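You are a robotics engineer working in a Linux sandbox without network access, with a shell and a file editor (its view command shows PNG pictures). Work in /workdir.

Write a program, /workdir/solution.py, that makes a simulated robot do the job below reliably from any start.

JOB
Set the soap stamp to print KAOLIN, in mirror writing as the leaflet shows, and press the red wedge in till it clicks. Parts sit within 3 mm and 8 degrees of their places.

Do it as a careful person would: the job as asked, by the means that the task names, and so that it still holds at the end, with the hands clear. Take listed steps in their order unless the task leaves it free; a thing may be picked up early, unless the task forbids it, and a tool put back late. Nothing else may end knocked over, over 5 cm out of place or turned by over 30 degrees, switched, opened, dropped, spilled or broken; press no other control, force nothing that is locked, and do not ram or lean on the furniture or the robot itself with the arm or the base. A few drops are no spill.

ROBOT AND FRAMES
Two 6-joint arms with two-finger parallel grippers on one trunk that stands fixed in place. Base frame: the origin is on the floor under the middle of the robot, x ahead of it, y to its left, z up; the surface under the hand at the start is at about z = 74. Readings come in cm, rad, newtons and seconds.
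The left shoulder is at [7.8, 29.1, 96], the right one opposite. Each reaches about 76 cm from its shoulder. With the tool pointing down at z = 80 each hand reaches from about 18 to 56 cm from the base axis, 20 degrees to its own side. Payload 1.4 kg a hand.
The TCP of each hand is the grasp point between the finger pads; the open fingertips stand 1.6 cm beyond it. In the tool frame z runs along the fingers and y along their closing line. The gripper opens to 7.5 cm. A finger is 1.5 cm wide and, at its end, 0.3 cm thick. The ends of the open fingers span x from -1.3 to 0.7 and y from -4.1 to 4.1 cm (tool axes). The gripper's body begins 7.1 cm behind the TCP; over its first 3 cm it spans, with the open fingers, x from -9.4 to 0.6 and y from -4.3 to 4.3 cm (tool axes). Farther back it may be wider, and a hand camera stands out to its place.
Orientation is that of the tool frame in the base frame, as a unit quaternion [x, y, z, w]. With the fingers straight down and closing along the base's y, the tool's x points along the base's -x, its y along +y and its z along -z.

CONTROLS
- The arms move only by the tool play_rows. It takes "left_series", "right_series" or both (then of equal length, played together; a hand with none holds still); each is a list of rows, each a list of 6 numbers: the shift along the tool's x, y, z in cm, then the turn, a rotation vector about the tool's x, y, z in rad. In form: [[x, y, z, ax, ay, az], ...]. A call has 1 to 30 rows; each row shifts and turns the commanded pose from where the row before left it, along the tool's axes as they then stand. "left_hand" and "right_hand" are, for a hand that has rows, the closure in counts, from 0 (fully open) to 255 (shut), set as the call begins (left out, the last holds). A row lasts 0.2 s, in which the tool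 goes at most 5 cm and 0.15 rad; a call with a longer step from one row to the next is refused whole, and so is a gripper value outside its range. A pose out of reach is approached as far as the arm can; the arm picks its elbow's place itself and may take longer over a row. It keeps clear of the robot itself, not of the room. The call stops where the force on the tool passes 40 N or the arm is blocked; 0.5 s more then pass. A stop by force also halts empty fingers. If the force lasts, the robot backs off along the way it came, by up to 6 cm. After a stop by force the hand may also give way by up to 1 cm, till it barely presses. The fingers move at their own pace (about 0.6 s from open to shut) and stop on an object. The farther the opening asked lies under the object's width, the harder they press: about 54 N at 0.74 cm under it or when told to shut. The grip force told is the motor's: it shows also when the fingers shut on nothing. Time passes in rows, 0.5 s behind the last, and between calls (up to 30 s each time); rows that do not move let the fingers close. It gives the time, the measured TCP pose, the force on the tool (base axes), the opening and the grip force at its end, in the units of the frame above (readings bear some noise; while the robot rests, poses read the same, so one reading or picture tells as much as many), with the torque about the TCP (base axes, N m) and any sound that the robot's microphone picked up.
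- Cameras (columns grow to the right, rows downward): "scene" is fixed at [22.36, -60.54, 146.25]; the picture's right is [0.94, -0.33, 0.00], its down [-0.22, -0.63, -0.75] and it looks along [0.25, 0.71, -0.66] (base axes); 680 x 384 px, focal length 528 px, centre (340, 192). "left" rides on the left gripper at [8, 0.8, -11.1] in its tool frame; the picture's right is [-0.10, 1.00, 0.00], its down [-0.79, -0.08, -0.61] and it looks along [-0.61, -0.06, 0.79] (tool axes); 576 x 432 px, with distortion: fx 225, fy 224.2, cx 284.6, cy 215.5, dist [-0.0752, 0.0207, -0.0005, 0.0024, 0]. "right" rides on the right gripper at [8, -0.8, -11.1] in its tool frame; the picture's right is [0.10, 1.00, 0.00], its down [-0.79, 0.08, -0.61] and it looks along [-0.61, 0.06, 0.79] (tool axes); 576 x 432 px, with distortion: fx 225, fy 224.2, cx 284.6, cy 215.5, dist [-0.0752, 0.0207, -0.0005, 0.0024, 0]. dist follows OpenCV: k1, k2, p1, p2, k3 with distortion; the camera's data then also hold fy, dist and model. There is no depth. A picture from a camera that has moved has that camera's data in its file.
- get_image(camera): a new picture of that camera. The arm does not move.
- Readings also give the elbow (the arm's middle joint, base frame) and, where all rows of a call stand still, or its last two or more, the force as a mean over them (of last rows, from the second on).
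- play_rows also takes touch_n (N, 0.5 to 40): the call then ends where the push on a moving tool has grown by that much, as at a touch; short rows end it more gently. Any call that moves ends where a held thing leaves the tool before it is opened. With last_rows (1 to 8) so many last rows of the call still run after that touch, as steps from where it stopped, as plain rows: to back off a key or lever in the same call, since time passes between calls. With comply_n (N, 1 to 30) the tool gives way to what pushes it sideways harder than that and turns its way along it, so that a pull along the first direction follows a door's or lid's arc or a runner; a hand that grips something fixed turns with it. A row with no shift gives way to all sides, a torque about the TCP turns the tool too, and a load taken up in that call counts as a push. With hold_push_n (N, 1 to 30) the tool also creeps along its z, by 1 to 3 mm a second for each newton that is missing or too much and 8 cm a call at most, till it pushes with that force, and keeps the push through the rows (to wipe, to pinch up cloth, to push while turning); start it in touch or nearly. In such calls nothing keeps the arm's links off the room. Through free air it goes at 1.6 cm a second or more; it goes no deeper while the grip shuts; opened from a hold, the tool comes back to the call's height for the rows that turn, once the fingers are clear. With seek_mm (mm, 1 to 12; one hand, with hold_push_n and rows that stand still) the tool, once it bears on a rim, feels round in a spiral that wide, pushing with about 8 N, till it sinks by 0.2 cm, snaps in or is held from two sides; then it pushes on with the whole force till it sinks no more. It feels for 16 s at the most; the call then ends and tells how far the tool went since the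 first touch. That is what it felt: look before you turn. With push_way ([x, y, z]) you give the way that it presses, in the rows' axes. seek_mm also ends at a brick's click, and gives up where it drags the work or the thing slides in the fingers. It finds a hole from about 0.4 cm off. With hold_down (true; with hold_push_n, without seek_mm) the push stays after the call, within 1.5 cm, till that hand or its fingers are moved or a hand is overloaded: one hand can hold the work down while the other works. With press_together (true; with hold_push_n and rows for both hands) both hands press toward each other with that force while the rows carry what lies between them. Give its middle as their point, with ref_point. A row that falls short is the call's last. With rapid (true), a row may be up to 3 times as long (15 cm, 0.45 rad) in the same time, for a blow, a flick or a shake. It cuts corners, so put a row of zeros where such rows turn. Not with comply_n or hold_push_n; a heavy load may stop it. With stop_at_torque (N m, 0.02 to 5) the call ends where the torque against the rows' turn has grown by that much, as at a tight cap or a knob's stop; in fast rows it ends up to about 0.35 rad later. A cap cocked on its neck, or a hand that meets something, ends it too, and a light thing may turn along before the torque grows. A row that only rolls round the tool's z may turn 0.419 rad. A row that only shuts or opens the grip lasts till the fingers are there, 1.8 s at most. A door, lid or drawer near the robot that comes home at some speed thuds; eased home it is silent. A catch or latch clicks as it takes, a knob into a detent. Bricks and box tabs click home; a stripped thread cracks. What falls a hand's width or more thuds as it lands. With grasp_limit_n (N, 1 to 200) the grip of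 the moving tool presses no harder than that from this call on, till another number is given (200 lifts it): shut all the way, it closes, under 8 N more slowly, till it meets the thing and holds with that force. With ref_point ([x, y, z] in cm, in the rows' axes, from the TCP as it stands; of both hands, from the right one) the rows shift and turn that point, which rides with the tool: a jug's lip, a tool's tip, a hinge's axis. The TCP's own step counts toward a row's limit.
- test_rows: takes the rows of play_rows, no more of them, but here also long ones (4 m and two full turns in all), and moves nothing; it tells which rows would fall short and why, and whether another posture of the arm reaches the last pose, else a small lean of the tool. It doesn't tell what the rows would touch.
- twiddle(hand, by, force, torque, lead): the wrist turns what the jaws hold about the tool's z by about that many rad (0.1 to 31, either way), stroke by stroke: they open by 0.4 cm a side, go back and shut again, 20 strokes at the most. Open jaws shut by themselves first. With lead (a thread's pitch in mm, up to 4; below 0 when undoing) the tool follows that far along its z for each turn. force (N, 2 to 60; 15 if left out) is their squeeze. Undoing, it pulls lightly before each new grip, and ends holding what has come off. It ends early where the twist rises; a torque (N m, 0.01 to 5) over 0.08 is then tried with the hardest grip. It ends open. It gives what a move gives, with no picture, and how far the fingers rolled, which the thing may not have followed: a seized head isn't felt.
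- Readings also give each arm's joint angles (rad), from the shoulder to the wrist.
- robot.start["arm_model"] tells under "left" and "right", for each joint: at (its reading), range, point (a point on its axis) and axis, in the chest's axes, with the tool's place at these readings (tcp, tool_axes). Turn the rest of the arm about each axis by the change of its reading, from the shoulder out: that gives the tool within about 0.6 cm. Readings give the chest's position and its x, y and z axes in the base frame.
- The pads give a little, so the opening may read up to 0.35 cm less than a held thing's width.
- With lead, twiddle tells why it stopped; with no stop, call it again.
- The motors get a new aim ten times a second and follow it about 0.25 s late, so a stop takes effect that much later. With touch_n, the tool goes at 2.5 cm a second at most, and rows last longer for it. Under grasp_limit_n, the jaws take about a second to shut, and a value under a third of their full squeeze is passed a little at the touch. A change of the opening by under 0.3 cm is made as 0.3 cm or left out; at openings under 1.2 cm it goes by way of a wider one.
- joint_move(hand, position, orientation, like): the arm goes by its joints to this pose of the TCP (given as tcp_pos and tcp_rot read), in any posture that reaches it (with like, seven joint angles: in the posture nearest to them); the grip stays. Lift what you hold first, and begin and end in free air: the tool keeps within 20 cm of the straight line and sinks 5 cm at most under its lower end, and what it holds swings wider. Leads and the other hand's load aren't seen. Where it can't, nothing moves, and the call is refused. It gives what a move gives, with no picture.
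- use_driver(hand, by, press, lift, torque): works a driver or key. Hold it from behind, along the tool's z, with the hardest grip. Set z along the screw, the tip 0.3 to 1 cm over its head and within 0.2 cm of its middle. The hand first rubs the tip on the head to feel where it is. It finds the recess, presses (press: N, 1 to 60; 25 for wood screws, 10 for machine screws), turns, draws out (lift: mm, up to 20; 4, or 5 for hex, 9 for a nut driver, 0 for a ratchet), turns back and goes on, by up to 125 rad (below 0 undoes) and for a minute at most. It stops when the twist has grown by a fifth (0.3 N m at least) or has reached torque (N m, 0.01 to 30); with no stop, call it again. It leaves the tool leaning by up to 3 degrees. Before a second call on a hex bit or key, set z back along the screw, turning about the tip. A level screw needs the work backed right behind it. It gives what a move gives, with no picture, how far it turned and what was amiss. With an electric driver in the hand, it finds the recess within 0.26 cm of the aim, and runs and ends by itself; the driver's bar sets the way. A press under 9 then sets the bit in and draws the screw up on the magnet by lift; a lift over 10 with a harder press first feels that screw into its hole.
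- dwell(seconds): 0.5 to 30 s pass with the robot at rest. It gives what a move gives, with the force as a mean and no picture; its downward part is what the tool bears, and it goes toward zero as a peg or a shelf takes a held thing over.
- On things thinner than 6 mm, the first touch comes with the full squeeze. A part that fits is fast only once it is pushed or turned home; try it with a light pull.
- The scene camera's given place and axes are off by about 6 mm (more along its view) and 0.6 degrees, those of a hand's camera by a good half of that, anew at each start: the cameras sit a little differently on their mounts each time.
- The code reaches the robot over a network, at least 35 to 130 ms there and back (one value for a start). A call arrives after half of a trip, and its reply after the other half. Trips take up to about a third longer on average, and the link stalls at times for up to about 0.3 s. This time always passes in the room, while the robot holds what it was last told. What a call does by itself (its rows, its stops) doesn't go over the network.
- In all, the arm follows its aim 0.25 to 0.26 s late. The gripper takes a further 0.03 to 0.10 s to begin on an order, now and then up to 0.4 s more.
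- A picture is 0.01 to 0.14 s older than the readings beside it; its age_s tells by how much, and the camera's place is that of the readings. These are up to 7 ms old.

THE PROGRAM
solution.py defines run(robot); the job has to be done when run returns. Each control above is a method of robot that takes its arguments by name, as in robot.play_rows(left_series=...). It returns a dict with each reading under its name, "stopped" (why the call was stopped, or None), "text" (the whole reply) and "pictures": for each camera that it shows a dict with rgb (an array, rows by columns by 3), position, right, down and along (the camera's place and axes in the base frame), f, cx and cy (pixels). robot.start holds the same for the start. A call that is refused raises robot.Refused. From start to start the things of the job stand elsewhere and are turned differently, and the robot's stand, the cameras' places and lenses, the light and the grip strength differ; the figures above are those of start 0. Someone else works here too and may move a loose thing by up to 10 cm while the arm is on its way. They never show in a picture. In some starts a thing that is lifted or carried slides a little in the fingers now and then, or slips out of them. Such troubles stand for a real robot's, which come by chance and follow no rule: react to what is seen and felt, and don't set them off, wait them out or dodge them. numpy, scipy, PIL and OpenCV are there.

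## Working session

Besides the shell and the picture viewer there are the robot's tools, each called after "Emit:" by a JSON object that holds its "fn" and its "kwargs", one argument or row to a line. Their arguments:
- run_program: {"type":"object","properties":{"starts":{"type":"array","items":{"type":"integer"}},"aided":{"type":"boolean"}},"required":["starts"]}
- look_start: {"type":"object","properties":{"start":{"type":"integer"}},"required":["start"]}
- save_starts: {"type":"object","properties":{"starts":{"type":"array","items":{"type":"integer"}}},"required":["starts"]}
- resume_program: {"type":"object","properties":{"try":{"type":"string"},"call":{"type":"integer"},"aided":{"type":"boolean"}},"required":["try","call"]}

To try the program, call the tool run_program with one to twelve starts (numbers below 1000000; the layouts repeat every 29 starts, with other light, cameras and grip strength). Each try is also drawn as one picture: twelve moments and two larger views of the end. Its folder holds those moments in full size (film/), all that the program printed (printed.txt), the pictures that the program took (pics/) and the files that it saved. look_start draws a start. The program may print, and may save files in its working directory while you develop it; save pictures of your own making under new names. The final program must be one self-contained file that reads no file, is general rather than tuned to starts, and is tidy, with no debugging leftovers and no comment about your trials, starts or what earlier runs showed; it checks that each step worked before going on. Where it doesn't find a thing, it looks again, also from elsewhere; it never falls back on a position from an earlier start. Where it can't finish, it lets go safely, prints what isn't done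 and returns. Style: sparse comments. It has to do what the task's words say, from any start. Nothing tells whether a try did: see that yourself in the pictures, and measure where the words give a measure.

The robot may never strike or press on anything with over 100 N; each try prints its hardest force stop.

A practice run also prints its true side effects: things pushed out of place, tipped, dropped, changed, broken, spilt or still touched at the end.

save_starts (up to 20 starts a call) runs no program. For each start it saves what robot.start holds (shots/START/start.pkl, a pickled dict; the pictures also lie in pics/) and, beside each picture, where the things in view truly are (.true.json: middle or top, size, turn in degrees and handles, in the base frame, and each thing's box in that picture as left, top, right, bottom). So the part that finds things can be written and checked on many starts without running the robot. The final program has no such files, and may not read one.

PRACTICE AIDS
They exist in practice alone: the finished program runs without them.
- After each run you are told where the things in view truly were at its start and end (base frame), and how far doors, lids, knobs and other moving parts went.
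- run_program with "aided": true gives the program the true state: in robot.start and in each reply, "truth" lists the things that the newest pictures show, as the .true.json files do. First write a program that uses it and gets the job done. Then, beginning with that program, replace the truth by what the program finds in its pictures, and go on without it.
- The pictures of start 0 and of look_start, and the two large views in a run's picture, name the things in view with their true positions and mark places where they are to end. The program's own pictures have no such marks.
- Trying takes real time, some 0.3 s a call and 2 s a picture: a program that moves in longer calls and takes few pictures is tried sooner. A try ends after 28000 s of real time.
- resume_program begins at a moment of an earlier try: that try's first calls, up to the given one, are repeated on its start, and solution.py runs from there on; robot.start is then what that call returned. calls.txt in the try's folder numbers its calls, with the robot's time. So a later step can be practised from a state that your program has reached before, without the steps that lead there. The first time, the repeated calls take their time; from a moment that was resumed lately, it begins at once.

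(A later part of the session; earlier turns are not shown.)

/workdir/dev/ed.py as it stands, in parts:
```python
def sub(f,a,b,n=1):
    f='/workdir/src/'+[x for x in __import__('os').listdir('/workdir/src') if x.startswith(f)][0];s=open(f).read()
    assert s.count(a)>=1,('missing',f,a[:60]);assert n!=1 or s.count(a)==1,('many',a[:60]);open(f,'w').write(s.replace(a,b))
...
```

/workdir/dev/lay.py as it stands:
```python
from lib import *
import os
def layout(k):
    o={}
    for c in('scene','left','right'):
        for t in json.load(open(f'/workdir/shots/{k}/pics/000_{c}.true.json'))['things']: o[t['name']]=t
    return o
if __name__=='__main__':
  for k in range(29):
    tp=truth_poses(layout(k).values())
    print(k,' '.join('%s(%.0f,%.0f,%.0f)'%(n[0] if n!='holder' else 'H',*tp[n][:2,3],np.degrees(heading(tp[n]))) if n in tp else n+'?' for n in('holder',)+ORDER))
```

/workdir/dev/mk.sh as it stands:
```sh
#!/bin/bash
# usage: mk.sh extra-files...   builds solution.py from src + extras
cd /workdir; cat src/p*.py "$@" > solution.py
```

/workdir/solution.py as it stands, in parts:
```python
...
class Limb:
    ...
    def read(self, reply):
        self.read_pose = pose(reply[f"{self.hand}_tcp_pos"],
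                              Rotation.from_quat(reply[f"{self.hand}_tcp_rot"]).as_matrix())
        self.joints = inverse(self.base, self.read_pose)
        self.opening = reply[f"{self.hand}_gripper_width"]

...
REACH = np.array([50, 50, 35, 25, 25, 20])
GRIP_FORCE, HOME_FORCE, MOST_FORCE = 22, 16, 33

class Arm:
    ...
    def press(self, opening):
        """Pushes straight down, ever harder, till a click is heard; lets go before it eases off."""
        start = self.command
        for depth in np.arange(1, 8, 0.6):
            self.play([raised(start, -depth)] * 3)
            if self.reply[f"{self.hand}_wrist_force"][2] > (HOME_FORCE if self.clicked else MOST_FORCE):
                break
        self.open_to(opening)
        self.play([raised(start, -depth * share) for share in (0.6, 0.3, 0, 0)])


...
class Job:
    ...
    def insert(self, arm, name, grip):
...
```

```bash
cd /workdir && cat src/p6_job.py; cat dev/dbg.py dev/sm.py dev/pl.py
```

```text
# ---------------------------------------------------------------- the job

HOVER, GAP, SHOVE = RIM - FLOOR + 0.3, 0.65, 0.3
MOST_MOVES, MOST_SETBACKS = 24, 10


class Job:
    def __init__(self, robot):
        self.robot = robot
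        self.world = World(robot.start)
        self.planner = Planner(self.world)
        self.arms = {hand: Arm(robot, limb) for hand, limb in self.world.limbs.items()}
        self.busy = None

    # ---- looking and travelling

    def look(self, arm, around=None, half=8.0, holder_wanted=False):
        picture = self.robot.get_image(camera=arm.hand)["pictures"][arm.hand]
        area = None if around is None else (np.array(around[:2]), np.broadcast_to(half, 2))
        return self.world.observe(arm.hand, picture, area, holder_wanted)

    def travel(self, arm, T):
        if self.planner.hemmed_in(arm.limb):
            arm.rise(3)
        waypoints = self.planner.route(arm.limb, arm.limb.joints_for(T))
        if waypoints is None:
            raise Setback("no clear way")
        arm.drive(waypoints, 3.5, pause=1)

    def arrive(self, arm, T, sense=1):
        self.travel(arm, raised(T, 1.5))
        arm.approach(T, sense=sense)

    def park(self):
        if self.busy:
            self.travel(self.busy, high_pose(self.busy.hand, *PARK))
            self.busy = None

    def take(self, hand):
        if self.busy is not self.arms[hand]:
            self.park()
            self.busy = self.arms[hand]
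        return self.busy

    def survey(self):
        for hand, arm in self.arms.items():
            self.world.observe(hand, self.robot.start["pictures"][hand], WORK_AREA, True)
            arm.regain(0)
            arm.drive([arm.limb.joints_for(high_pose(hand, *PARK))], 3.5)
        for hand, arm in self.arms.items():
            for entry in SURVEY:
                arm.drive([arm.limb.joints_for(high_pose(hand, *entry))], 3.5, pause=1)
                self.look(arm, *WORK_AREA, True)
            arm.drive([arm.limb.joints_for(high_pose(hand, *PARK))], 3.5)

    def inspect(self, xy, distance, bearing=None, half=12.0):
        """Looks at a place with whichever hand sees it best; tells which parts showed, or None if neither can."""
        loaded = [hand for hand in HANDS if self.world.on(hand)]
        views = {hand: self.planner.viewpoint(hand, np.array([*xy, TABLE_Z + 1.5]), distance, bearing)
                 for hand in loaded or HANDS}
        hand = max(views, key=lambda hand: views[hand][0] + (self.arms[hand] is self.busy))
        if views[hand][1] is None:
            return None
        arm = self.take(hand)
        self.arrive(arm, views[hand][1])
        return self.look(arm, xy, half, True)

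    def examine(self, name, xy):
        """Looks at a thing from three sides, to tell whether it is this part and how it lies."""
        world, sightings = self.world, []
        for bearing in (0, 1.7, -1.7):
            seen = self.inspect(xy, 19, bearing, 6.0)
            if seen is None:
                continue
            near = [other for other in seen if other != HOLDER and norm(world.place(other)[:2, 3] - xy) < 2]
            if set(near) - {WEDGE} or (near and name != WEDGE):
                return
            if not sightings:
                spots = [world.place(other)[:2, 3] for other in near] + [s for s in world.spots if norm(s - xy) < 2]
                if not spots:
                    return
                xy = spots[0]
            sightings.append(world.sighting(self.busy.limb))
        if sightings and not world.see_fallen(name, xy, sightings) and name in world.parts:
            world.forget(name)

    def search(self, name):
        """Looks round where the part was last, then over the whole table."""
        world = self.world
        if name in world.parts:
            return
        last = world.last_place.get(name, WORK_AREA[0])
        grid = sorted(product((32, 47, 60), (-16, 0, 16, 30)), key=lambda xy: norm(xy - last))
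        examined = []
        for xy in [last] * (name in world.last_place) + [np.array(xy, float) for xy in grid]:
            self.inspect(xy, 30, half=16.0)
            if name == WEDGE and name in world.parts and name in world.last_place:
                self.examine(name, world.place(name)[:2, 3])
            for spot in sorted(world.strays(), key=lambda spot: norm(spot - xy)):
                if name in world.parts or name == HOLDER or norm(spot - xy) > 14:
                    break
                if all(norm(spot - old) > 2.5 for old in examined):
                    examined.append(spot)
                    self.examine(name, spot)
            if name in world.parts:
                return
        raise Lost(f"the {name} isn't to be found")

    # ---- handling

    def pick(self, name, grip):
        world, arm = self.world, self.take(grip.hand)
        planned = world.place(name)

        def target():
            return world.place(name) @ grip.tool

        def check(shown):
            if not shown:
                if name in world.parts:
                    world.forget(name)
                raise Setback(f"the {name} isn't where it was")
            moved = step_between(planned, flipped_like(name, world.place(name), planned))
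            if norm(moved[:3]) > 1.5 or norm(moved[3:]) > 0.2:
                raise Setback(f"the {name} has moved")

        arm.open_to(grip.width + OPEN_BY)
        self.arrive(arm, raised(target(), LOOK_RISE))
        check(name in self.look(arm, planned[:3, 3], 7.0) or world.track(arm.limb, name, TABLE if upright(planned) else HAND))
        for _ in range(4):
            arm.approach(raised(target(), 2.0))
            self.look(arm)
            check(world.track(arm.limb, name, HAND))
            miss = inv(target())[:3, :3] @ (arm.limb.tool() - raised(target(), 2.0))[:3, 3]
            if np.all(abs(miss) < (0.17, 0.3, 0.2)):
                break
        arm.line(raised(target(), 2.0), target())
        if arm.limb.tool()[2, 3] > target()[2, 3] + 0.5:
            raise Setback(f"the fingers met something over the {name}")
        arm.squeeze()
        if not SIZE[name].min() - 0.3 < arm.limb.opening < grip.width + 0.2:
            arm.open_to(grip.width + OPEN_BY)
            world.forget(name)
            raise Setback(f"the fingers missed the {name}")
        world.attach(arm.limb, name)
        arm.rise(LOOK_RISE)
        return arm

    def release(self, arm, name, parent, width):
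        self.world.detach(name, parent)
        arm.open_to(width + OPEN_BY)
        arm.rise(LOOK_RISE)

    def set_down(self, arm, name, grip):
        world = self.world

        def target():
            return resting(name, grip.goal @ grip.tool @ world.local(name)) @ inv(world.local(name))

        self.arrive(arm, raised(target(), LOOK_RISE))
        self.look(arm, grip.goal[:3, 3])
        arm.approach(raised(target(), 1.5))
        arm.line(raised(target(), 1.5), raised(target(), -0.15))
        self.release(arm, name, TABLE, grip.width)

    def insert(self, arm, name, grip):
        world = self.world
        gap = min(world.row_excess(name) + 0.2, 0.35) if name == WEDGE else world.row_excess(name) + GAP
        landing = 0 if name == WEDGE else gap
        asides = [(0, 0), (0.15, 0), (0, 0.2), (0, -0.2), (-0.15, 0)]
        arm.clicked = False

        def target(along, height):
            place = pose(np.add((along, 0, height), (*asides[0], 0))) @ slot(name)
            return world.place(HOLDER) @ place @ grip.goal @ inv(world.local(name))

        def miss():
            """How far the block's foot is from its place."""
            foot = apply(inv(world.place(HOLDER)) @ world.place(name), -SIZE[name][2] / 2 * UP)
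            return foot - (slot(name)[0, 3], 0, FLOOR) - (*asides[0], 0)

        def look(in_view=False):
            seen = self.look(arm)
            slid = step_between(flipped_like(name, inv(grip.tool), world.local(name)), world.local(name))
            if (in_view and name not in seen) or norm(slid[:3]) > 0.7 or norm(slid[3:]) > 0.25:
                raise Setback(f"the {name} doesn't sit right in the fingers")
            for last in ORDER[:ORDER.index(name)][-1:] * (HOLDER in seen):
                world.see_seated(arm.limb, last)
            return HOLDER in seen

        sense = np.sign(arm.limb.joints_for(target(0, 0))[0] - arm.limb.joints_for(target(1, 0))[0])
        self.arrive(arm, target(gap, SLOT_RISE), sense)
        if not look(True):
            self.find_holder_again()
            self.arrive(arm, target(gap, SLOT_RISE), sense)
            look()
        for _ in range(12):
            arm.approach(target(gap, HOVER), sense=sense)
            if not look() and world.holder_due:
                self.find_holder_again()
                self.arrive(arm, target(gap, SLOT_RISE), sense)
            elif abs(miss()[1]) < 0.1 and abs(miss()[0] - gap) < 0.2:
                arm.line(target(gap, HOVER), target(landing, 0.1))
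                world.belief.loosen(HOLDER, NUDGED / 3)
                if miss()[2] < 0.55:
                    break
                asides.append(asides.pop(0))
        else:
            raise Setback(f"the {name} doesn't go into the channel")
        if name != WEDGE:
            arm.line(target(gap, 0.1), target(-SHOVE, 0.05), 0.25)
        self.leave_in_row(arm, name, grip)

    def leave_in_row(self, arm, name, grip):
        self.world.belief.loosen(HOLDER, NUDGED)
        self.release(arm, name, HOLDER, grip.width)
        if name != WEDGE and self.unseated([name]):
            self.world.forget(name)
            raise Setback(f"the {name} isn't in the channel")

    def unseated(self, letters):
        """Which of these letters don't show in the row, from here or from above."""
        seen = self.look(self.busy)
        for bearing in (None, 0, 1.5, -1.5, "done"):
            if HOLDER in seen:
                letters = [name for name in letters if not self.world.see_seated(self.busy.limb, name)]
            if not letters or bearing == "done":
                return letters
            seen = self.inspect(self.world.place(HOLDER)[:2, 3], 24, bearing) or ()

    def find_holder_again(self):
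        """Looks at the holder from above; any plan is void if it has moved."""
        before = self.world.place(HOLDER)
        if HOLDER not in (self.inspect(before[:2, 3], 28) or ()):
            self.world.forget(HOLDER)
            raise Setback("the holder isn't where it was")
        moved = step_between(before, self.world.place(HOLDER))
        if norm(moved[:3]) > 1.5 or norm(moved[3:]) > 0.2:
            raise Setback("the holder has moved")

    def grip_in_row(self, name, force):
        """Takes hold of a part that stands in the channel."""
        world = self.world
        grip = best_of(self.planner.insertions(name, world.place(HOLDER)))
        if grip is None:
            raise Setback(f"the {name} can't be reached in the holder")
        arm = self.take(grip.hand)

        def target(height):
            return world.place(HOLDER) @ pose((world.excess(name), 0, height)) @ slot(name) @ grip.tool

        arm.open_to(grip.width + OPEN_BY)
        self.arrive(arm, target(SLOT_RISE))
        if HOLDER not in self.look(arm):
            self.find_holder_again()
            self.take(grip.hand)
            self.arrive(arm, target(SLOT_RISE))
        for _ in range(4):
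            arm.approach(target(1.8))
            self.look(arm)
            if np.all(abs(step_between(target(1.8), arm.limb.tool())[:2]) < (0.25, 0.12)):
                break
        arm.line(target(1.8), target(0.25))
        arm.squeeze(force)
        if abs(arm.limb.opening - grip.width + 0.1) > 0.25:
            arm.open_to(grip.width + OPEN_BY)
            world.forget(name)
            raise Setback(f"the {name} doesn't stand in the channel")
        return arm, grip

    def close_up(self, name):
        arm, grip = self.grip_in_row(name, GRIP_FORCE)
        T = arm.limb.tool(arm.goal, arm.lean[0])
        arm.line(T, pose(-(self.world.excess(name) + SHOVE) * self.world.place(HOLDER)[:3, 0]) @ T, 0.25)
        self.leave_in_row(arm, name, grip)

    def set_part(self, name):
        world = self.world
        for wanted in (HOLDER, name):
            self.search(wanted)
        if world.parts[name].parent == TABLE:
            grip, straight = self.planner.next_move(name)
            if grip is None:
                raise Setback(f"the {name} can't be gripped")
            (self.insert if straight else self.set_down)(self.pick(name, grip), name, grip)
        elif world.excess(name) > (0.3 if name == ORDER[-2] else 0.7):
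            self.close_up(name)
        else:
            return True
        return False

    def lock(self):
        """Sets the wedge and pushes it home, held by its sides so that it can't tip."""
        if not self.set_part(WEDGE):
            return False
        if not self.busy.clicked:
            arm, grip = self.grip_in_row(WEDGE, 200)
            arm.press(grip.width + OPEN_BY)
            self.leave_in_row(arm, WEDGE, grip)
            if not arm.clicked:
                raise Setback("the wedge didn't click")
        return True

    def recover(self):
        """Gets the busy hand free and empty."""
        arm, world = self.busy, self.world
        if arm is None:
            return
        if arm.command is None:
            arm.regain(2.5)
        elif arm.limb.tool()[2, 3] < TABLE_Z + 6:
            arm.rise(3)
        for name in world.on(arm.hand):
            if arm.limb.opening < 0.7:
                world.forget(name)
                arm.open_to(4)
                continue
            grip = self.planner.unloading(arm.limb, name)
            if grip is None:
                raise Setback(f"the {name} can't be set down")
            self.set_down(arm, name, grip)

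    def persist(self, step, *arguments):
        """Repeats a step until it tells that it is done."""
        setbacks = 0
        for _ in range(MOST_MOVES):
            self.planner.whim = 0.15 * max(setbacks - 1, 0)
            try:
                self.recover()
                if step(*arguments):
                    return True
            except (Setback, self.robot.Refused) as trouble:
                print("Setback:", trouble)
                setbacks += 5 if isinstance(trouble, Lost) else 1
                if setbacks >= MOST_SETBACKS:
                    break
        return False

    def withdraw(self):
        self.park()
        return True

    def proofread(self):
        wrong = self.unseated(list(LETTERS))
        if wrong:
            print("Not done: these letters don't show in their places:", *wrong)
        else:
            print("Done: the stamp reads KAOLIN in mirror writing, and the wedge has clicked.")
        return True

    def run(self):
        self.survey()
        for k, name in enumerate(LETTERS):
            if not self.persist(self.set_part, name):
                print("Not done: the wedge, and the letters", *LETTERS[k:])
                break
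        else:
            if self.persist(self.lock):
                self.persist(self.proofread)
            else:
                print("Not done: the letters are set, but the wedge hasn't clicked.")
        if not self.persist(self.withdraw):
            print("Not done: a hand isn't clear.")


def run(robot):
    Job(robot).run()


# ---- debugging harness
import pickle, time, traceback
np.set_printoptions(precision=2, suppress=True, linewidth=200)
LOGF = open('log.txt', 'w')
DBG = dict(truth={}, pics=[], n=0, t=0)
def L(*a):
    print('%5.0f' % DBG['t'], *a, file=LOGF, flush=True)
def short(n): return 'wedge' if 'wedge' in n else 'holder' if n == 'stamp holder' else n.split()[1].upper() if n.startswith('letter') else None
def wrapm(cls, name, before=None, after=None):
    f = getattr(cls, name)
    def g(self, *a, **k):
        if before: before(self, *a, **k)
        r = f(self, *a, **k)
        if after: after(self, r, *a, **k)
        return r
    setattr(cls, name, g)
class Spy:
    def __init__(s, r): s.r = r; s.start = r.start; s.Refused = r.Refused; s.note(r.start)
    def note(s, o):
        DBG['t'] = o.get('time_s', DBG['t'])
        for t in o.get('truth') or []:
            if short(t['name']): DBG['truth'][short(t['name'])] = t
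    def __getattr__(s, n):
        def f(**k):
            o = getattr(s.r, n)(**k); DBG['n'] += 1; s.note(o)
            DBG['F'] = max(DBG.get('F', 0), *[o.get(h + '_wrist_force', [0] * 3)[2] for h in HANDS])
            ex = [l for l in o.get('text', '').split('\n') if not l.startswith(('left_', 'right_', 'time', 'chest', 'truth')) and 'joints allow' not in l]
            if ex and n != 'get_image': L('  TEXT', DBG['n'], n, ex)
            return o
        return f
def trel(name):
    t, h = DBG['truth'].get(name), DBG['truth'].get(HOLDER)
    if not t or not h or name not in ORDER: return ''
    H = pose((*h['centre'][:2], 74)) @ spin(deg(h['yaw']))
    return 'TRUE %s yaw %.0f tilt %s' % (apply(inv(H), t['centre']) - slot(name)[:3, 3], (t['yaw'] - h['yaw'] + 90) % 180 - 90, t['tilt'])
def _snap(w, *a, **k):
    DBG['snap'] = dict(mean=w.belief.mean.copy(), cov=w.belief.covariance.astype(np.float64), index=dict(w.belief.index), parts={n: dict(vars(p)) for n, p in w.parts.items()},
        limbs={h: {k: v for k, v in vars(l).items() if k != 'belief'} for h, l in w.limbs.items()}, spots=list(w.spots), last=dict(w.last_place))
def _obs(w, r, hand, picture, area=None, holder_wanted=False):
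    k = len(DBG['pics']); limb = w.limbs[hand]
    exp = {n: w.expected(limb, n) for n in w.on(TABLE) + w.on(HOLDER) + w.on(hand) + [HOLDER] * (HOLDER in w.parts)}
    DBG['pics'].append(dict(hand=hand, pic={**picture, 'rgb': cv2.imencode('.png', picture['rgb'])[1]}, exp=exp, parents={n: p.parent for n, p in w.parts.items()}, opening=limb.opening, sense=limb.sense, area=area, wanted=holder_wanted, lens=limb.lens(), camera=limb.camera(), truth=dict(DBG['truth']), call=DBG['n'], snap=DBG['snap']))
    s = ''
    for n in w.on(hand):
        s += ' grip %s' % (w.belief[n] * [1, 1, 1, 57, 57, 57])[[0, 2, 4]]
        if HOLDER in r and n in ORDER:
            R = inv(w.place(HOLDER) @ slot(n)) @ w.place(n); R = flipped_like(n, R, np.eye(4))
            s += ' rel %s %s %s' % (R[:3, 3], np.degrees(turn_of(R)).round(), trel(n))
    L('  pic', k, hand[0], ''.join(sorted(n[0] for n in r)), ' '.join(DBG.pop('w', [])), s)
wrapm(World, 'observe', before=_snap, after=_obs)
def _w(w, r, limb, name, fit):
    if not r or name == HOLDER or w.parts[name].parent != TABLE or fit.cost > .15: DBG.setdefault('w', []).append('%s:%.2f%s' % (name[0], fit.cost, '' if r else '!'))
wrapm(World, 'weigh', after=_w)
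def _tr(w, r, limb, name, *a):
    L('  track', name, bool(r), ' '.join(DBG.pop('w', [])), *((w.belief[name][:3], trel(name)) if name in w.on(HOLDER) else ()))
wrapm(World, 'track', after=_tr)
wrapm(World, 'see_seated', after=lambda w, r, limb, name: L('  seated', name, bool(r), w.belief[name][:2], trel(name)))
def _err(a): return (forward(a.limb.base, a.limb.joints) - forward(a.limb.base, a.goal))[:3, 3]
wrapm(Arm, 'approach', after=lambda a, r, *x, **k: L('  approach', _err(a), 'bias', (a.bias * 1e3).round().astype(int)))
wrapm(Arm, 'line', after=lambda a, r, A, B, *x: L('  line', (B - A)[:3, 3].round(1), 'err', _err(a), 'F', a.reply[a.hand + '_wrist_force']))
wrapm(Arm, 'squeeze', after=lambda a, r, *x: L('  squeeze', a.limb.opening, a.reply[a.hand + '_grasp_force']))
wrapm(Arm, 'press', after=lambda a, r, *x: L('  press', '%.0f' % DBG.get('F', 0), a.clicked, a.limb.tool()[:3, 3], a.reply[a.hand + '_wrist_force'], trel(WEDGE)))
def _mv(p, r, name):
    g = r[0]
    if g:
        T = p.world.place(name) @ g.tool
        L('PLAN', name, 'call', DBG['n'], 'straight' if r[1] else 'stage %s up %.1f>%.1f' % (g.goal[:2, 3], p.world.place(name)[2, 2], g.goal[2, 2]), g.hand, 'tilt %.0f' % np.degrees(np.arctan2(-T[2, 0], -T[2, 2])), 'merit %.1f' % g.merit, 'at', T[:2, 3], 'q', p.world.limbs[g.hand].joints_for(T))
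wrapm(Planner, 'next_move', after=_mv)
wrapm(Job, 'inspect', before=lambda j, xy, *a, **k: L(' inspect', xy, a))
def _fall(w, r, name, xy, sightings):
    t = DBG['truth'].get(name, {})
    L('  FALLEN', name, r, *((w.place(name)[:3, 3], 'z', w.place(name)[:3, 2], 'x', w.place(name)[:3, 0]) if r else ()), 'TRUE', t.get('centre'), t.get('yaw'), t.get('tilt'))
    DBG['pics'][-1]['fallen'] = (name, xy, len(sightings))
wrapm(World, 'see_fallen', after=_fall)
_print = print
def print(*a, **k):
    _print(*a, **k)
    if 'file' not in k: L('PRINT', *a)
_run = run
def run(robot):
    t = time.process_time()
    try:
        _run(Spy(robot))
    except Exception:
        print(traceback.format_exc()[-900:])
    pickle.dump(DBG['pics'], open('pics.pkl', 'wb'))
    print('calls', DBG['n'], 'pics', len(DBG['pics']), 'time', DBG['t'], 'cpu %.0f' % (time.process_time() - t))
import sys,glob,re
for d in sorted(glob.glob('/workdir/runs/'+sys.argv[1]+'*'),key=lambda d:int(d.split('start')[1])):
    L=open(d+'/log.txt').read().split('\n');o=[];last=''
    for i,l in enumerate(L):
        if 'PLAN' in l:
            w=l.split();o.append('%s%s%s%s'%(w[2][0],'>' if 'straight' in l else '~' if 'up 1.0' in l else '^',re.search('(left|right)',l)[0][0],re.search(r'tilt (\S+)',l)[1]))
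        if 'FALLEN' in l:o.append('F'+l.split()[3][0])
        if 'left the tool' in l and 'TEXT' in l:o.append('[SLIP after '+L[i-1].split()[1]+' '+re.search(r'row \d+',l)[0]+']')
        elif 'PRINT' in l and 'left the tool' not in l:o.append('{%s:%s}'%(l.split()[0],l.split('PRINT')[1].replace('Setback: the ','').strip()[:34]))
        if ' press ' in l:o.append('P'+l.split()[2]+l.split()[3][0])
    print(d.split('start')[1],' '.join(o))
from lay import *
def fake(k):
    st=pickle.load(open(f'shots/{k}/start.pkl','rb'));w=World(st);L=layout(k);tp=truth_poses(L.values())
    for n,M in tp.items():w.put(n,TABLE,M,ON_TABLE)
    c=w.clutter;e=np.array(L['mould tube']['centre'][:2])-(53.3,-26);c.heights[:]=0
    for x,y,r,h in((53.3,-26,3.2,14),(47.3,47.5,2,18),(66.3,-36,2,18),(47.3,33,2.7,7),(56.3,31.5,2.8,8),(64.8,31.5,2.5,5),(47.3,40.5,2,4),(47.8,-35,3,4)):
        c.heights[norm(c.cells-e-(x,y),axis=-1)<r]=h
    c.heights[c.cells[...,0]>69+e[0]]=25
    for M in tp.values():c.near_parts|=norm(c.cells-M[:2,3],axis=-1)<14
    c.carve()
    for h in HANDS:w.limbs[h].read_pose=pose((24,42*SIDE[h],98),facing(0,.15))
    return w
def tl(g,M):
    T=M@g.tool;return '%s%d'%(g.hand[0],round(np.degrees(np.arctan2(-T[2,0],-T[2,2]))))
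if __name__=='__main__':
  for k in range(29):
    w=fake(k);p=Planner(w);o=[];t=time.time()
    for n in ORDER:
        I=p.insertions(n,w.place(HOLDER))
        if not I:o.append(n[0]+':NOSLOT')
        else:
            g,direct=p.next_move(n)
            o.append(n[0]+':'+('NONE' if not g else ('' if direct else '*')+tl(g,w.place(n))+'(%.1f)'%g.merit))
        w.put(n,HOLDER,slot(n),IN_HAND)
    print(k,' '.join(o),'%.1fs'%(time.time()-t))
```

```bash
cd /workdir && cat dev/ed.py dev/lay.py && cat > tmp/e.py <<'E'
import sys; sys.path.insert(0,'dev')
from ed import *
sub('p5','for depth in np.arange(1, 8, 0.6):','for depth in np.arange(1, 9, 0.6):')
sub('p5','GRIP_FORCE, HOME_FORCE, MOST_FORCE = 22, 16, 33','GRIP_FORCE, HOME_FORCE, MOST_FORCE = 22, 16, 34')
E
python3 tmp/e.py && dev/mk.sh dev/dbg.py && python3 -c "import ast;ast.parse(open('solution.py').read())" && df -h . | tail -1 && du -sh runs
```

```text
def sub(f,a,b,n=1):
    f='/workdir/src/'+[x for x in __import__('os').listdir('/workdir/src') if x.startswith(f)][0];s=open(f).read()
    assert s.count(a)>=1,('missing',f,a[:60]);assert n!=1 or s.count(a)==1,('many',a[:60]);open(f,'w').write(s.replace(a,b))
def between(f,a,b,new):
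    f='/workdir/src/'+[x for x in __import__('os').listdir('/workdir/src') if x.startswith(f)][0];s=open(f).read()
    assert s.count(a)==1,('start',s.count(a),a);i=s.index(a);j=s.index(b,i+1) if b else len(s);open(f,'w').write(s[:i]+new+s[j:])
from lib import *
import os
def layout(k):
    o={}
    for c in('scene','left','right'):
        for t in json.load(open(f'/workdir/shots/{k}/pics/000_{c}.true.json'))['things']: o[t['name']]=t
    return o
if __name__=='__main__':
  for k in range(29):
    tp=truth_poses(layout(k).values())
    print(k,' '.join('%s(%.0f,%.0f,%.0f)'%(n[0] if n!='holder' else 'H',*tp[n][:2,3],np.degrees(heading(tp[n]))) if n in tp else n+'?' for n in('holder',)+ORDER))
/dev/vda        252G  3.7G   78G   5% /
2.1G	runs
```

Emit:
{"fn": "run_program", "kwargs": {
  "starts": [3,6,7,8,11,13,14,19],
  "aided": true
}}

```text
start 3: the program ran to its end; ended at 444 s after 222 calls; force stops 0; side effects: none; picture: runs/029_start3/film.png
truly, at the start (base frame, cm): stamp holder middle [41.3, 18.3, 75.8], turned 157.0 degrees; letter n block middle [36.3, 27.9, 75.2], turned -126.0 degrees; letter i block middle [52.1, 11.2, 75.2], turned -18.0 degrees; letter l block middle [53.4, 25.4, 75.2], turned 42.0 degrees; letter o block middle [63.3, 6.6, 75.2], turned -10.0 degrees; letter a block middle [53.0, 32.2, 75.2], turned -171.0 degrees; letter k block middle [59.1, 20.2, 75.2], turned 179.0 degrees; lock wedge middle [39.4, -0.1, 75.0], turned -9.0 degrees; letter t block middle [48.3, 30.0, 75.2], turned -90.0 degrees; mould tube middle [58.3, -11.0, 80.0], turned -90.0 degrees; silicone end plug middle [52.8, -20.0, 75.0], turned -90.0 degrees; letter e block middle [54.8, 7.0, 75.2], turned -90.0 degrees; battery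 pack middle [52.3, 48.0, 76.2], turned -90.0 degrees; kaolin dose jar middle [61.3, 46.5, 76.7], turned -90.0 degrees; clamp knob middle [52.3, 55.5, 75.0], turned -90.0 degrees; flower screen middle [61.8, -20.0, 75.1], turned -90.0 degrees
truly, at the end (base frame, cm): stamp holder middle [41.3, 18.3, 75.8], turned 157.0 degrees; letter n block middle [45.0, 16.7, 77.9], turned 156.0 degrees; letter i block middle [43.9, 17.2, 77.9], turned -24.0 degrees; letter l block middle [42.8, 17.7, 77.9], turned 156.0 degrees; letter o block middle [41.5, 18.2, 77.9], turned -24.0 degrees; letter a block middle [40.2, 18.8, 77.9], turned 156.0 degrees; letter k block middle [38.9, 19.3, 77.9], turned 156.0 degrees; lock wedge middle [37.6, 19.9, 77.8], turned -24.0 degrees; letter t block middle [48.3, 30.0, 75.2], turned -90.0 degrees; battery pack middle [52.3, 48.0, 76.2], turned -90.0 degrees; kaolin dose jar middle [61.3, 46.5, 76.7], turned -90.0 degrees; column mould base middle [59.8, -35.0, 82.5], turned -90.0 degrees; silicone end plug middle [52.8, -20.0, 75.0], turned -90.0 degrees
Setback: the N isn't where it was
Done: the stamp reads KAOLIN in mirror writing, and the wedge has clicked.
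calls 222 pics 61 time 443.5 cpu 20

start 6: the program ran to its end; ended at 519 s after 251 calls; force stops 0; side effects: none; picture: runs/029_start6/film.png
truly, at the start (base frame, cm): stamp holder middle [43.6, 5.8, 75.8], turned -99.0 degrees; letter n block middle [54.0, 8.4, 75.2], turned 69.0 degrees; letter i block middle [59.3, -14.5, 75.2], turned -109.0 degrees; letter l block middle [34.1, 29.8, 75.2], turned -108.0 degrees; letter o block middle [61.1, 18.3, 75.2], turned 145.0 degrees; letter a block middle [34.5, 15.2, 75.2], turned 178.0 degrees; letter k block middle [45.4, 16.2, 75.2], turned 82.0 degrees; lock wedge middle [57.7, 13.0, 75.0], turned -43.0 degrees; letter t block middle [43.3, 20.0, 75.2], turned -90.0 degrees; mould tube middle [53.3, -21.0, 80.0], turned -90.0 degrees; battery pack middle [47.3, 38.0, 76.2], turned -90.0 degrees; letter e block middle [49.8, -3.0, 75.2], turned -90.0 degrees; silicone end plug middle [47.8, -30.0, 75.0], turned -90.0 degrees; kaolin dose jar middle [56.3, 36.5, 76.7], turned -90.0 degrees; clamp knob middle [47.3, 45.5, 75.0], turned -90.0 degrees; stand post middle [47.3, 52.5, 82.8], turned -90.0 degrees
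truly, at the end (base frame, cm): stamp holder middle [43.6, 5.8, 75.8], turned -99.0 degrees; letter n block middle [44.3, 9.8, 77.9], turned -99.0 degrees; letter i block middle [44.1, 8.6, 77.9], turned -99.0 degrees; letter l block middle [43.9, 7.4, 77.9], turned -99.0 degrees; letter o block middle [43.7, 6.0, 77.9], turned 81.0 degrees; letter a block middle [43.5, 4.6, 77.9], turned -99.0 degrees; letter k block middle [43.3, 3.2, 77.9], turned -99.0 degrees; lock wedge middle [43.0, 1.7, 77.8], turned -99.0 degrees; stand post middle [47.3, 52.5, 82.8], turned -90.0 degrees; battery pack middle [47.3, 38.0, 76.2], turned -90.0 degrees; silicone end plug middle [47.8, -30.0, 75.0], turned -90.0 degrees; column mould base middle [54.8, -45.0, 82.5], turned -90.0 degrees; letter t block middle [43.3, 20.0, 75.2], turned -90.0 degrees; kaolin dose jar middle [56.3, 36.5, 76.7], turned -90.0 degrees; mould tube middle [53.3, -21.0, 80.0], turned -90.0 degrees; holder arm middle [55.3, 48.3, 74.7], turned 180.0 degrees
Done: the stamp reads KAOLIN in mirror writing, and the wedge has clicked.
calls 251 pics 67 time 519.2 cpu 22

start 7: the program ran to its end; ended at 466 s after 228 calls; force stops 0; side effects: none; picture: runs/029_start7/film.png
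truly, at the start (base frame, cm): stamp holder middle [48.4, 8.3, 75.8], turned -179.0 degrees; letter n block middle [40.9, -0.7, 75.2], turned 120.0 degrees; letter i block middle [33.3, -4.9, 75.2], turned -93.0 degrees; letter l block middle [53.8, -5.5, 75.2], turned -79.0 degrees; letter o block middle [61.5, 18.0, 75.2], turned 105.0 degrees; letter a block middle [49.1, 21.3, 75.2], turned -122.0 degrees; letter k block middle [36.8, 0.7, 75.2], turned -165.0 degrees; lock wedge middle [42.3, 25.1, 75.0], turned -16.0 degrees; letter t block middle [43.3, 20.0, 75.2], turned -90.0 degrees; letter e block middle [49.8, -3.0, 75.2], turned -90.0 degrees; mould tube middle [53.3, -21.0, 80.0], turned -90.0 degrees; battery pack middle [47.3, 38.0, 76.2], turned -90.0 degrees; silicone end plug middle [47.8, -30.0, 75.0], turned -90.0 degrees; kaolin dose jar middle [56.3, 36.5, 76.7], turned -90.0 degrees; clamp knob middle [47.3, 45.5, 75.0], turned -90.0 degrees; stand post middle [47.3, 52.5, 82.8], turned -90.0 degrees
truly, at the end (base frame, cm): stamp holder middle [48.4, 8.3, 75.8], turned -179.0 degrees; letter n block middle [52.5, 8.4, 77.9], turned -179.0 degrees; letter i block middle [51.3, 8.4, 77.9], turned 1.0 degrees; letter l block middle [50.0, 8.3, 77.9], turned -179.0 degrees; letter o block middle [48.6, 8.3, 77.9], turned -178.0 degrees; letter a block middle [47.2, 8.3, 77.9], turned -178.0 degrees; letter k block middle [45.8, 8.2, 77.9], turned -178.0 degrees; lock wedge middle [44.4, 8.2, 77.8], turned 1.0 degrees; stand post middle [47.3, 52.5, 82.8], turned -90.0 degrees; battery pack middle [47.3, 38.0, 76.2], turned -90.0 degrees; clamp knob middle [47.3, 45.5, 75.0], turned -90.0 degrees; silicone end plug middle [47.8, -30.0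, 75.0], turned -90.0 degrees; letter t block middle [43.3, 20.0, 75.2], turned -90.0 degrees; kaolin dose jar middle [56.3, 36.5, 76.7], turned -90.0 degrees; column mould base middle [54.8, -45.0, 82.5], turned -90.0 degrees; holder arm middle [55.3, 48.3, 74.7], turned 180.0 degrees
Done: the stamp reads KAOLIN in mirror writing, and the wedge has clicked.
calls 228 pics 62 time 466.0 cpu 24

start 8: the program ran to its end; ended at 1150 s after 491 calls; force stops 1, the hardest at 40 N; side effects: none; picture: runs/029_start8/film.png
truly, at the start (base frame, cm): stamp holder middle [46.1, 5.7, 75.8], turned -128.0 degrees; letter n block middle [57.4, 16.1, 75.2], turned 39.0 degrees; letter i block middle [57.5, -3.7, 75.2], turned 98.0 degrees; letter l block middle [34.1, -11.8, 75.2], turned -5.0 degrees; letter o block middle [45.2, -15.3, 75.2], turned -52.0 degrees; letter a block middle [60.2, 23.0, 75.2], turned -107.0 degrees; letter k block middle [34.7, -0.4, 75.2], turned -106.0 degrees; lock wedge middle [60.4, 5.8, 75.0], turned 13.0 degrees; stand post middle [52.3, 47.5, 82.8], turned -90.0 degrees; letter e block middle [54.8, -8.0, 75.2], turned -90.0 degrees; mould tube middle [58.3, -26.0, 80.0], turned -90.0 degrees; clamp knob middle [52.3, 40.5, 75.0], turned -90.0 degrees; silicone end plug middle [52.8, -35.0, 75.0], turned -90.0 degrees; battery pack middle [52.3, 33.0, 76.2], turned -90.0 degrees; letter t block middle [48.3, 15.0, 75.2], turned -90.0 degrees; holder arm middle [60.3, 43.3, 74.7], turned -180.0 degrees
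truly, at the end (base frame, cm): stamp holder middle [46.1, 5.6, 75.8], turned -128.0 degrees; letter n block middle [48.6, 8.8, 77.9], turned 52.0 degrees; letter i block middle [47.9, 7.9, 77.9], turned -128.0 degrees; letter l block middle [47.2, 6.9, 77.9], turned -128.0 degrees; letter o block middle [46.3, 5.8, 77.9], turned 53.0 degrees; letter a block middle [45.4, 4.7, 77.9], turned -127.0 degrees; letter k block middle [44.5, 3.6, 77.9], turned -128.0 degrees; lock wedge middle [43.7, 2.4, 77.8], turned -127.0 degrees; stand post middle [52.3, 47.5, 82.8], turned -90.0 degrees; clamp knob middle [52.3, 40.5, 75.0], turned -90.0 degrees; battery pack middle [52.3, 33.0, 76.2], turned -90.0 degrees; silicone end plug middle [52.8, -35.0, 75.0], turned -90.0 degrees; mould tube middle [58.3, -26.0, 80.0], turned -90.0 degrees; holder arm middle [60.3, 43.3, 74.7], turned -180.0 degrees; column mould base middle [59.8, -50.0, 82.5], turned -90.0 degrees; kaolin dose jar middle [61.3, 31.5, 76.7], turned -90.0 degrees
Setback: the N doesn't sit right in the fingers
Setback: the wedge doesn't sit right in the fingers
Setback: the wedge isn't where it was
Setback: the wedge isn't where it was
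Setback: the wedge doesn't sit right in the fingers
Setback: the wedge isn't where it was
Setback: the left arm can't reach that far
Setback: the left arm stopped: stopped in row 1 (left hand): the force on the tool passed its limit at 40 N (the readings are from after the stop); the commanded pose is now the measured one
Done: the stamp reads KAOLIN in mirror writing, and the wedge has clicked.
calls 491 pics 114 time 1149.5 cpu 40

start 11: the program ran to its end; ended at 739 s after 282 calls; force stops 0; side effects: none; picture: runs/029_start11/film.png
truly, at the start (base frame, cm): stamp holder middle [52.0, 4.9, 75.8], turned -101.0 degrees; letter n block middle [41.8, -10.5, 75.2], turned 151.0 degrees; letter i block middle [50.3, -4.8, 75.2], turned -95.0 degrees; letter l block middle [44.3, -17.2, 75.2], turned -115.0 degrees; letter o block middle [34.4, -20.1, 75.2], turned -120.0 degrees; letter a block middle [43.4, -3.7, 75.2], turned 0.0 degrees; letter k block middle [55.4, -22.9, 75.2], turned -4.0 degrees; lock wedge middle [37.7, -6.9, 75.0], turned 3.0 degrees; letter t block middle [43.3, 10.0, 75.2], turned -90.0 degrees; letter e block middle [49.8, -13.0, 75.2], turned -90.0 degrees; mould tube middle [53.3, -31.0, 80.0], turned -90.0 degrees; battery pack middle [47.3, 28.0, 76.2], turned -90.0 degrees; silicone end plug middle [47.8, -40.0, 75.0], turned -90.0 degrees; kaolin dose jar middle [56.3, 26.5, 76.7], turned -90.0 degrees; clamp knob middle [47.3, 35.5, 75.0], turned -90.0 degrees; flower screen middle [56.8, -40.0, 75.1], turned -90.0 degrees
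truly, at the end (base frame, cm): stamp holder middle [52.0, 4.9, 75.8], turned -101.0 degrees; letter n block middle [52.7, 8.9, 77.9], turned 80.0 degrees; letter i block middle [52.5, 7.6, 77.9], turned 80.0 degrees; letter l block middle [49.5, -18.0, 74.7], turned 60.0 degrees; letter o block middle [34.4, -20.1, 75.2], turned -120.0 degrees; letter a block middle [43.4, -3.7, 75.2], turned 0.0 degrees; letter k block middle [55.4, -22.9, 75.2], turned -4.0 degrees; lock wedge middle [37.7, -6.9, 75.0], turned 3.0 degrees; stand post middle [47.3, 42.5, 82.8], turned -90.0 degrees; silicone end plug middle [47.8, -40.0, 75.0], turned -90.0 degrees; battery pack middle [47.3, 28.0, 76.2], turned -90.0 degrees; mould tube middle [56.2, -31.1, 80.0], turned -90.0 degrees; holder arm middle [55.3, 38.3, 74.7], turned 180.0 degrees; flower screen middle [56.8, -40.0, 75.1], turned -90.0 degrees; column mould base middle [54.8, -55.0, 82.5], turned -90.0 degrees; kaolin dose jar middle [56.3, 26.5, 76.7], turned -90.0 degrees
Setback: the right arm stopped: stopped in row 12 (right hand): the held thing left the tool; the commanded pose is now the measured one
Setback: the right arm stopped: stopped in row 11 (right hand): the held thing left the tool; the commanded pose is now the measured one
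Setback: the L isn't where it was
Setback: the L isn't where it was
Setback: the L isn't where it was
Setback: the L isn't where it was
Setback: the L has moved
Setback: the L isn't where it was
Setback: the L isn't where it was
Setback: the L isn't where it was
Setback: the L isn't where it was
Not done: the wedge, and the letters L O A K
calls 282 pics 76 time 738.6 cpu 57

start 13: the program ran to its end; ended at 541 s after 248 calls; force stops 0; side effects: none; picture: runs/029_start13/film.png
truly, at the start (base frame, cm): stamp holder middle [40.0, -10.4, 75.8], turned -21.0 degrees; letter n block middle [33.1, 5.1, 75.2], turned 5.0 degrees; letter i block middle [53.6, -3.6, 75.2], turned -154.0 degrees; letter l block middle [52.7, 11.7, 75.2], turned 150.0 degrees; letter o block middle [34.1, -18.7, 75.2], turned 131.0 degrees; letter a block middle [58.0, -11.1, 75.2], turned 123.0 degrees; letter k block middle [37.6, 0.2, 75.2], turned 6.0 degrees; lock wedge middle [56.1, 17.8, 75.0], turned -132.0 degrees; stand post middle [47.3, 42.5, 82.8], turned -90.0 degrees; mould tube middle [53.3, -31.0, 80.0], turned -90.0 degrees; clamp knob middle [47.3, 35.5, 75.0], turned -90.0 degrees; battery pack middle [47.3, 28.0, 76.2], turned -90.0 degrees; letter e block middle [49.8, -13.0, 75.2], turned -90.0 degrees; silicone end plug middle [47.8, -40.0, 75.0], turned -90.0 degrees; holder arm middle [55.3, 38.3, 74.7], turned -180.0 degrees; flower screen middle [56.8, -40.0, 75.1], turned -90.0 degrees
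truly, at the end (base frame, cm): stamp holder middle [40.0, -10.4, 75.8], turned -21.0 degrees; letter n block middle [36.2, -9.0, 77.9], turned -21.0 degrees; letter i block middle [37.3, -9.4, 77.9], turned 159.0 degrees; letter l block middle [38.4, -9.8, 77.9], turned -21.0 degrees; letter o block middle [39.8, -10.3, 77.9], turned 159.0 degrees; letter a block middle [41.1, -10.8, 77.9], turned -21.0 degrees; letter k block middle [42.4, -11.4, 77.9], turned -21.0 degrees; lock wedge middle [43.8, -11.9, 77.8], turned -21.0 degrees; stand post middle [47.3, 42.5, 82.8], turned -90.0 degrees; silicone end plug middle [47.8, -40.0, 75.0], turned -90.0 degrees; clamp knob middle [47.3, 35.5, 75.0], turned -90.0 degrees; battery pack middle [47.3, 28.0, 76.2], turned -90.0 degrees; mould tube middle [53.3, -31.0, 80.0], turned -90.0 degrees; holder arm middle [55.3, 38.3, 74.7], turned -180.0 degrees; flower screen middle [56.8, -40.0, 75.1], turned -90.0 degrees; column mould base middle [54.8, -55.0, 82.5], turned -90.0 degrees
Setback: the A isn't where it was
Done: the stamp reads KAOLIN in mirror writing, and the wedge has clicked.
calls 248 pics 65 time 540.8 cpu 25

start 14: the program ran to its end; ended at 576 s after 282 calls; force stops 1, the hardest at 40 N; side effects: none; picture: runs/029_start14/film.png
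truly, at the start (base frame, cm): stamp holder middle [48.6, -3.2, 75.8], turned -33.0 degrees; letter n block middle [51.6, -20.0, 75.2], turned 87.0 degrees; letter i block middle [40.5, 8.3, 75.2], turned 147.0 degrees; letter l block middle [60.2, -2.9, 75.2], turned -12.0 degrees; letter o block middle [38.4, -1.0, 75.2], turned 136.0 degrees; letter a block middle [41.7, 21.1, 75.2], turned -72.0 degrees; letter k block middle [49.2, 15.9, 75.2], turned -33.0 degrees; lock wedge middle [46.7, -23.9, 75.0], turned 91.0 degrees; letter t block middle [48.3, 10.0, 75.2], turned -90.0 degrees; silicone end plug middle [52.8, -40.0, 75.0], turned -90.0 degrees; battery pack middle [52.3, 28.0, 76.2], turned -90.0 degrees; mould tube middle [58.3, -31.0, 80.0], turned -90.0 degrees; clamp knob middle [52.3, 35.5, 75.0], turned -90.0 degrees; stand post middle [52.3, 42.5, 82.8], turned -90.0 degrees; column mould base middle [59.8, -55.0, 82.5], turned -90.0 degrees; kaolin dose jar middle [61.3, 26.5, 76.7], turned -90.0 degrees
truly, at the end (base frame, cm): stamp holder middle [48.8, -3.2, 75.8], turned -33.0 degrees; letter n block middle [45.3, -1.0, 77.9], turned 147.0 degrees; letter i block middle [46.4, -1.6, 77.9], turned 147.0 degrees; letter l block middle [47.4, -2.2, 77.9], turned -33.0 degrees; letter o block middle [48.5, -3.0, 77.9], turned -33.0 degrees; letter a block middle [49.7, -3.8, 77.9], turned -33.0 degrees; letter k block middle [50.9, -4.5, 77.9], turned -33.0 degrees; lock wedge middle [52.2, -5.4, 77.8], turned 148.0 degrees; silicone end plug middle [52.8, -40.0, 75.0], turned -90.0 degrees; clamp knob middle [52.3, 35.5, 75.0], turned -90.0 degrees; battery pack middle [52.3, 28.0, 76.2], turned -90.0 degrees; mould tube middle [58.3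, -31.0, 80.0], turned -90.0 degrees; holder arm middle [60.3, 38.3, 74.7], turned -180.0 degrees; flower screen middle [61.8, -40.0, 75.1], turned -90.0 degrees; column mould base middle [59.8, -55.0, 82.5], turned -90.0 degrees; kaolin dose jar middle [61.3, 26.5, 76.7], turned -90.0 degrees
Setback: the left arm can't reach that far
Setback: the right arm stopped: stopped in row 1 (right hand): the force on the tool passed its limit at 40 N (the readings are from after the stop); the commanded pose is now the measured one
Done: the stamp reads KAOLIN in mirror writing, and the wedge has clicked.
calls 282 pics 67 time 576.2 cpu 23

start 19: the program ran to its end; ended at 903 s after 354 calls; force stops 0; side effects: none; picture: runs/029_start19/film.png
truly, at the start (base frame, cm): stamp holder middle [58.6, 1.6, 75.8], turned 121.0 degrees; letter n block middle [48.2, 18.1, 75.2], turned 149.0 degrees; letter i block middle [47.1, 7.0, 75.2], turned 168.0 degrees; letter l block middle [55.9, 24.6, 75.2], turned 150.0 degrees; letter o block middle [40.2, 17.4, 75.2], turned -25.0 degrees; letter a block middle [47.2, 22.1, 75.2], turned -168.0 degrees; letter k block middle [51.8, 14.0, 75.2], turned 76.0 degrees; lock wedge middle [51.9, -9.9, 75.0], turned -144.0 degrees; letter t block middle [43.3, 25.0, 75.2], turned -90.0 degrees; battery pack middle [47.3, 43.0, 76.2], turned -90.0 degrees; mould tube middle [53.3, -16.0, 80.0], turned -90.0 degrees; letter e block middle [49.8, 2.0, 75.2], turned -90.0 degrees; kaolin dose jar middle [56.3, 41.5, 76.7], turned -90.0 degrees; silicone end plug middle [47.8, -25.0, 75.0], turned -90.0 degrees; clamp knob middle [47.3, 50.5, 75.0], turned -90.0 degrees; stand post middle [47.3, 57.5, 82.8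], turned -90.0 degrees
truly, at the end (base frame, cm): stamp holder middle [58.6, 1.6, 75.8], turned 121.0 degrees; letter n block middle [60.8, -1.9, 77.9], turned 121.0 degrees; letter i block middle [59.8, -0.2, 77.2], turned 121.0 degrees; letter l block middle [58.7, 1.5, 77.9], turned 124.0 degrees; letter o block middle [57.8, 3.0, 77.9], turned -59.0 degrees; letter a block middle [47.2, 22.1, 75.2], turned -168.0 degrees; letter k block middle [51.8, 14.0, 75.2], turned 76.0 degrees; lock wedge middle [51.9, -9.9, 75.0], turned -144.0 degrees; battery pack middle [47.3, 43.0, 76.2], turned -90.0 degrees; stand post middle [47.3, 57.5, 82.8], turned -90.0 degrees; clamp knob middle [47.3, 50.5, 75.0], turned -90.0 degrees; letter t block middle [43.3, 25.0, 75.2], turned -90.0 degrees; silicone end plug middle [47.8, -25.0, 75.0], turned -90.0 degrees; column mould base middle [54.8, -40.0, 82.5], turned -90.0 degrees; kaolin dose jar middle [56.3, 41.5, 76.7], turned -90.0 degrees; holder arm middle [55.3, 53.3, 74.7], turned -180.0 degrees
Setback: the I isn't where it was
Setback: the I isn't where it was
Setback: the left arm can't reach that far
Setback: the L doesn't go into the channel
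Setback: the O doesn't go into the channel
Setback: the O isn't in the channel
Setback: the O isn't to be found
Setback: the O isn't to be found
Not done: the wedge, and the letters O A K
calls 354 pics 110 time 902.8 cpu 71
```

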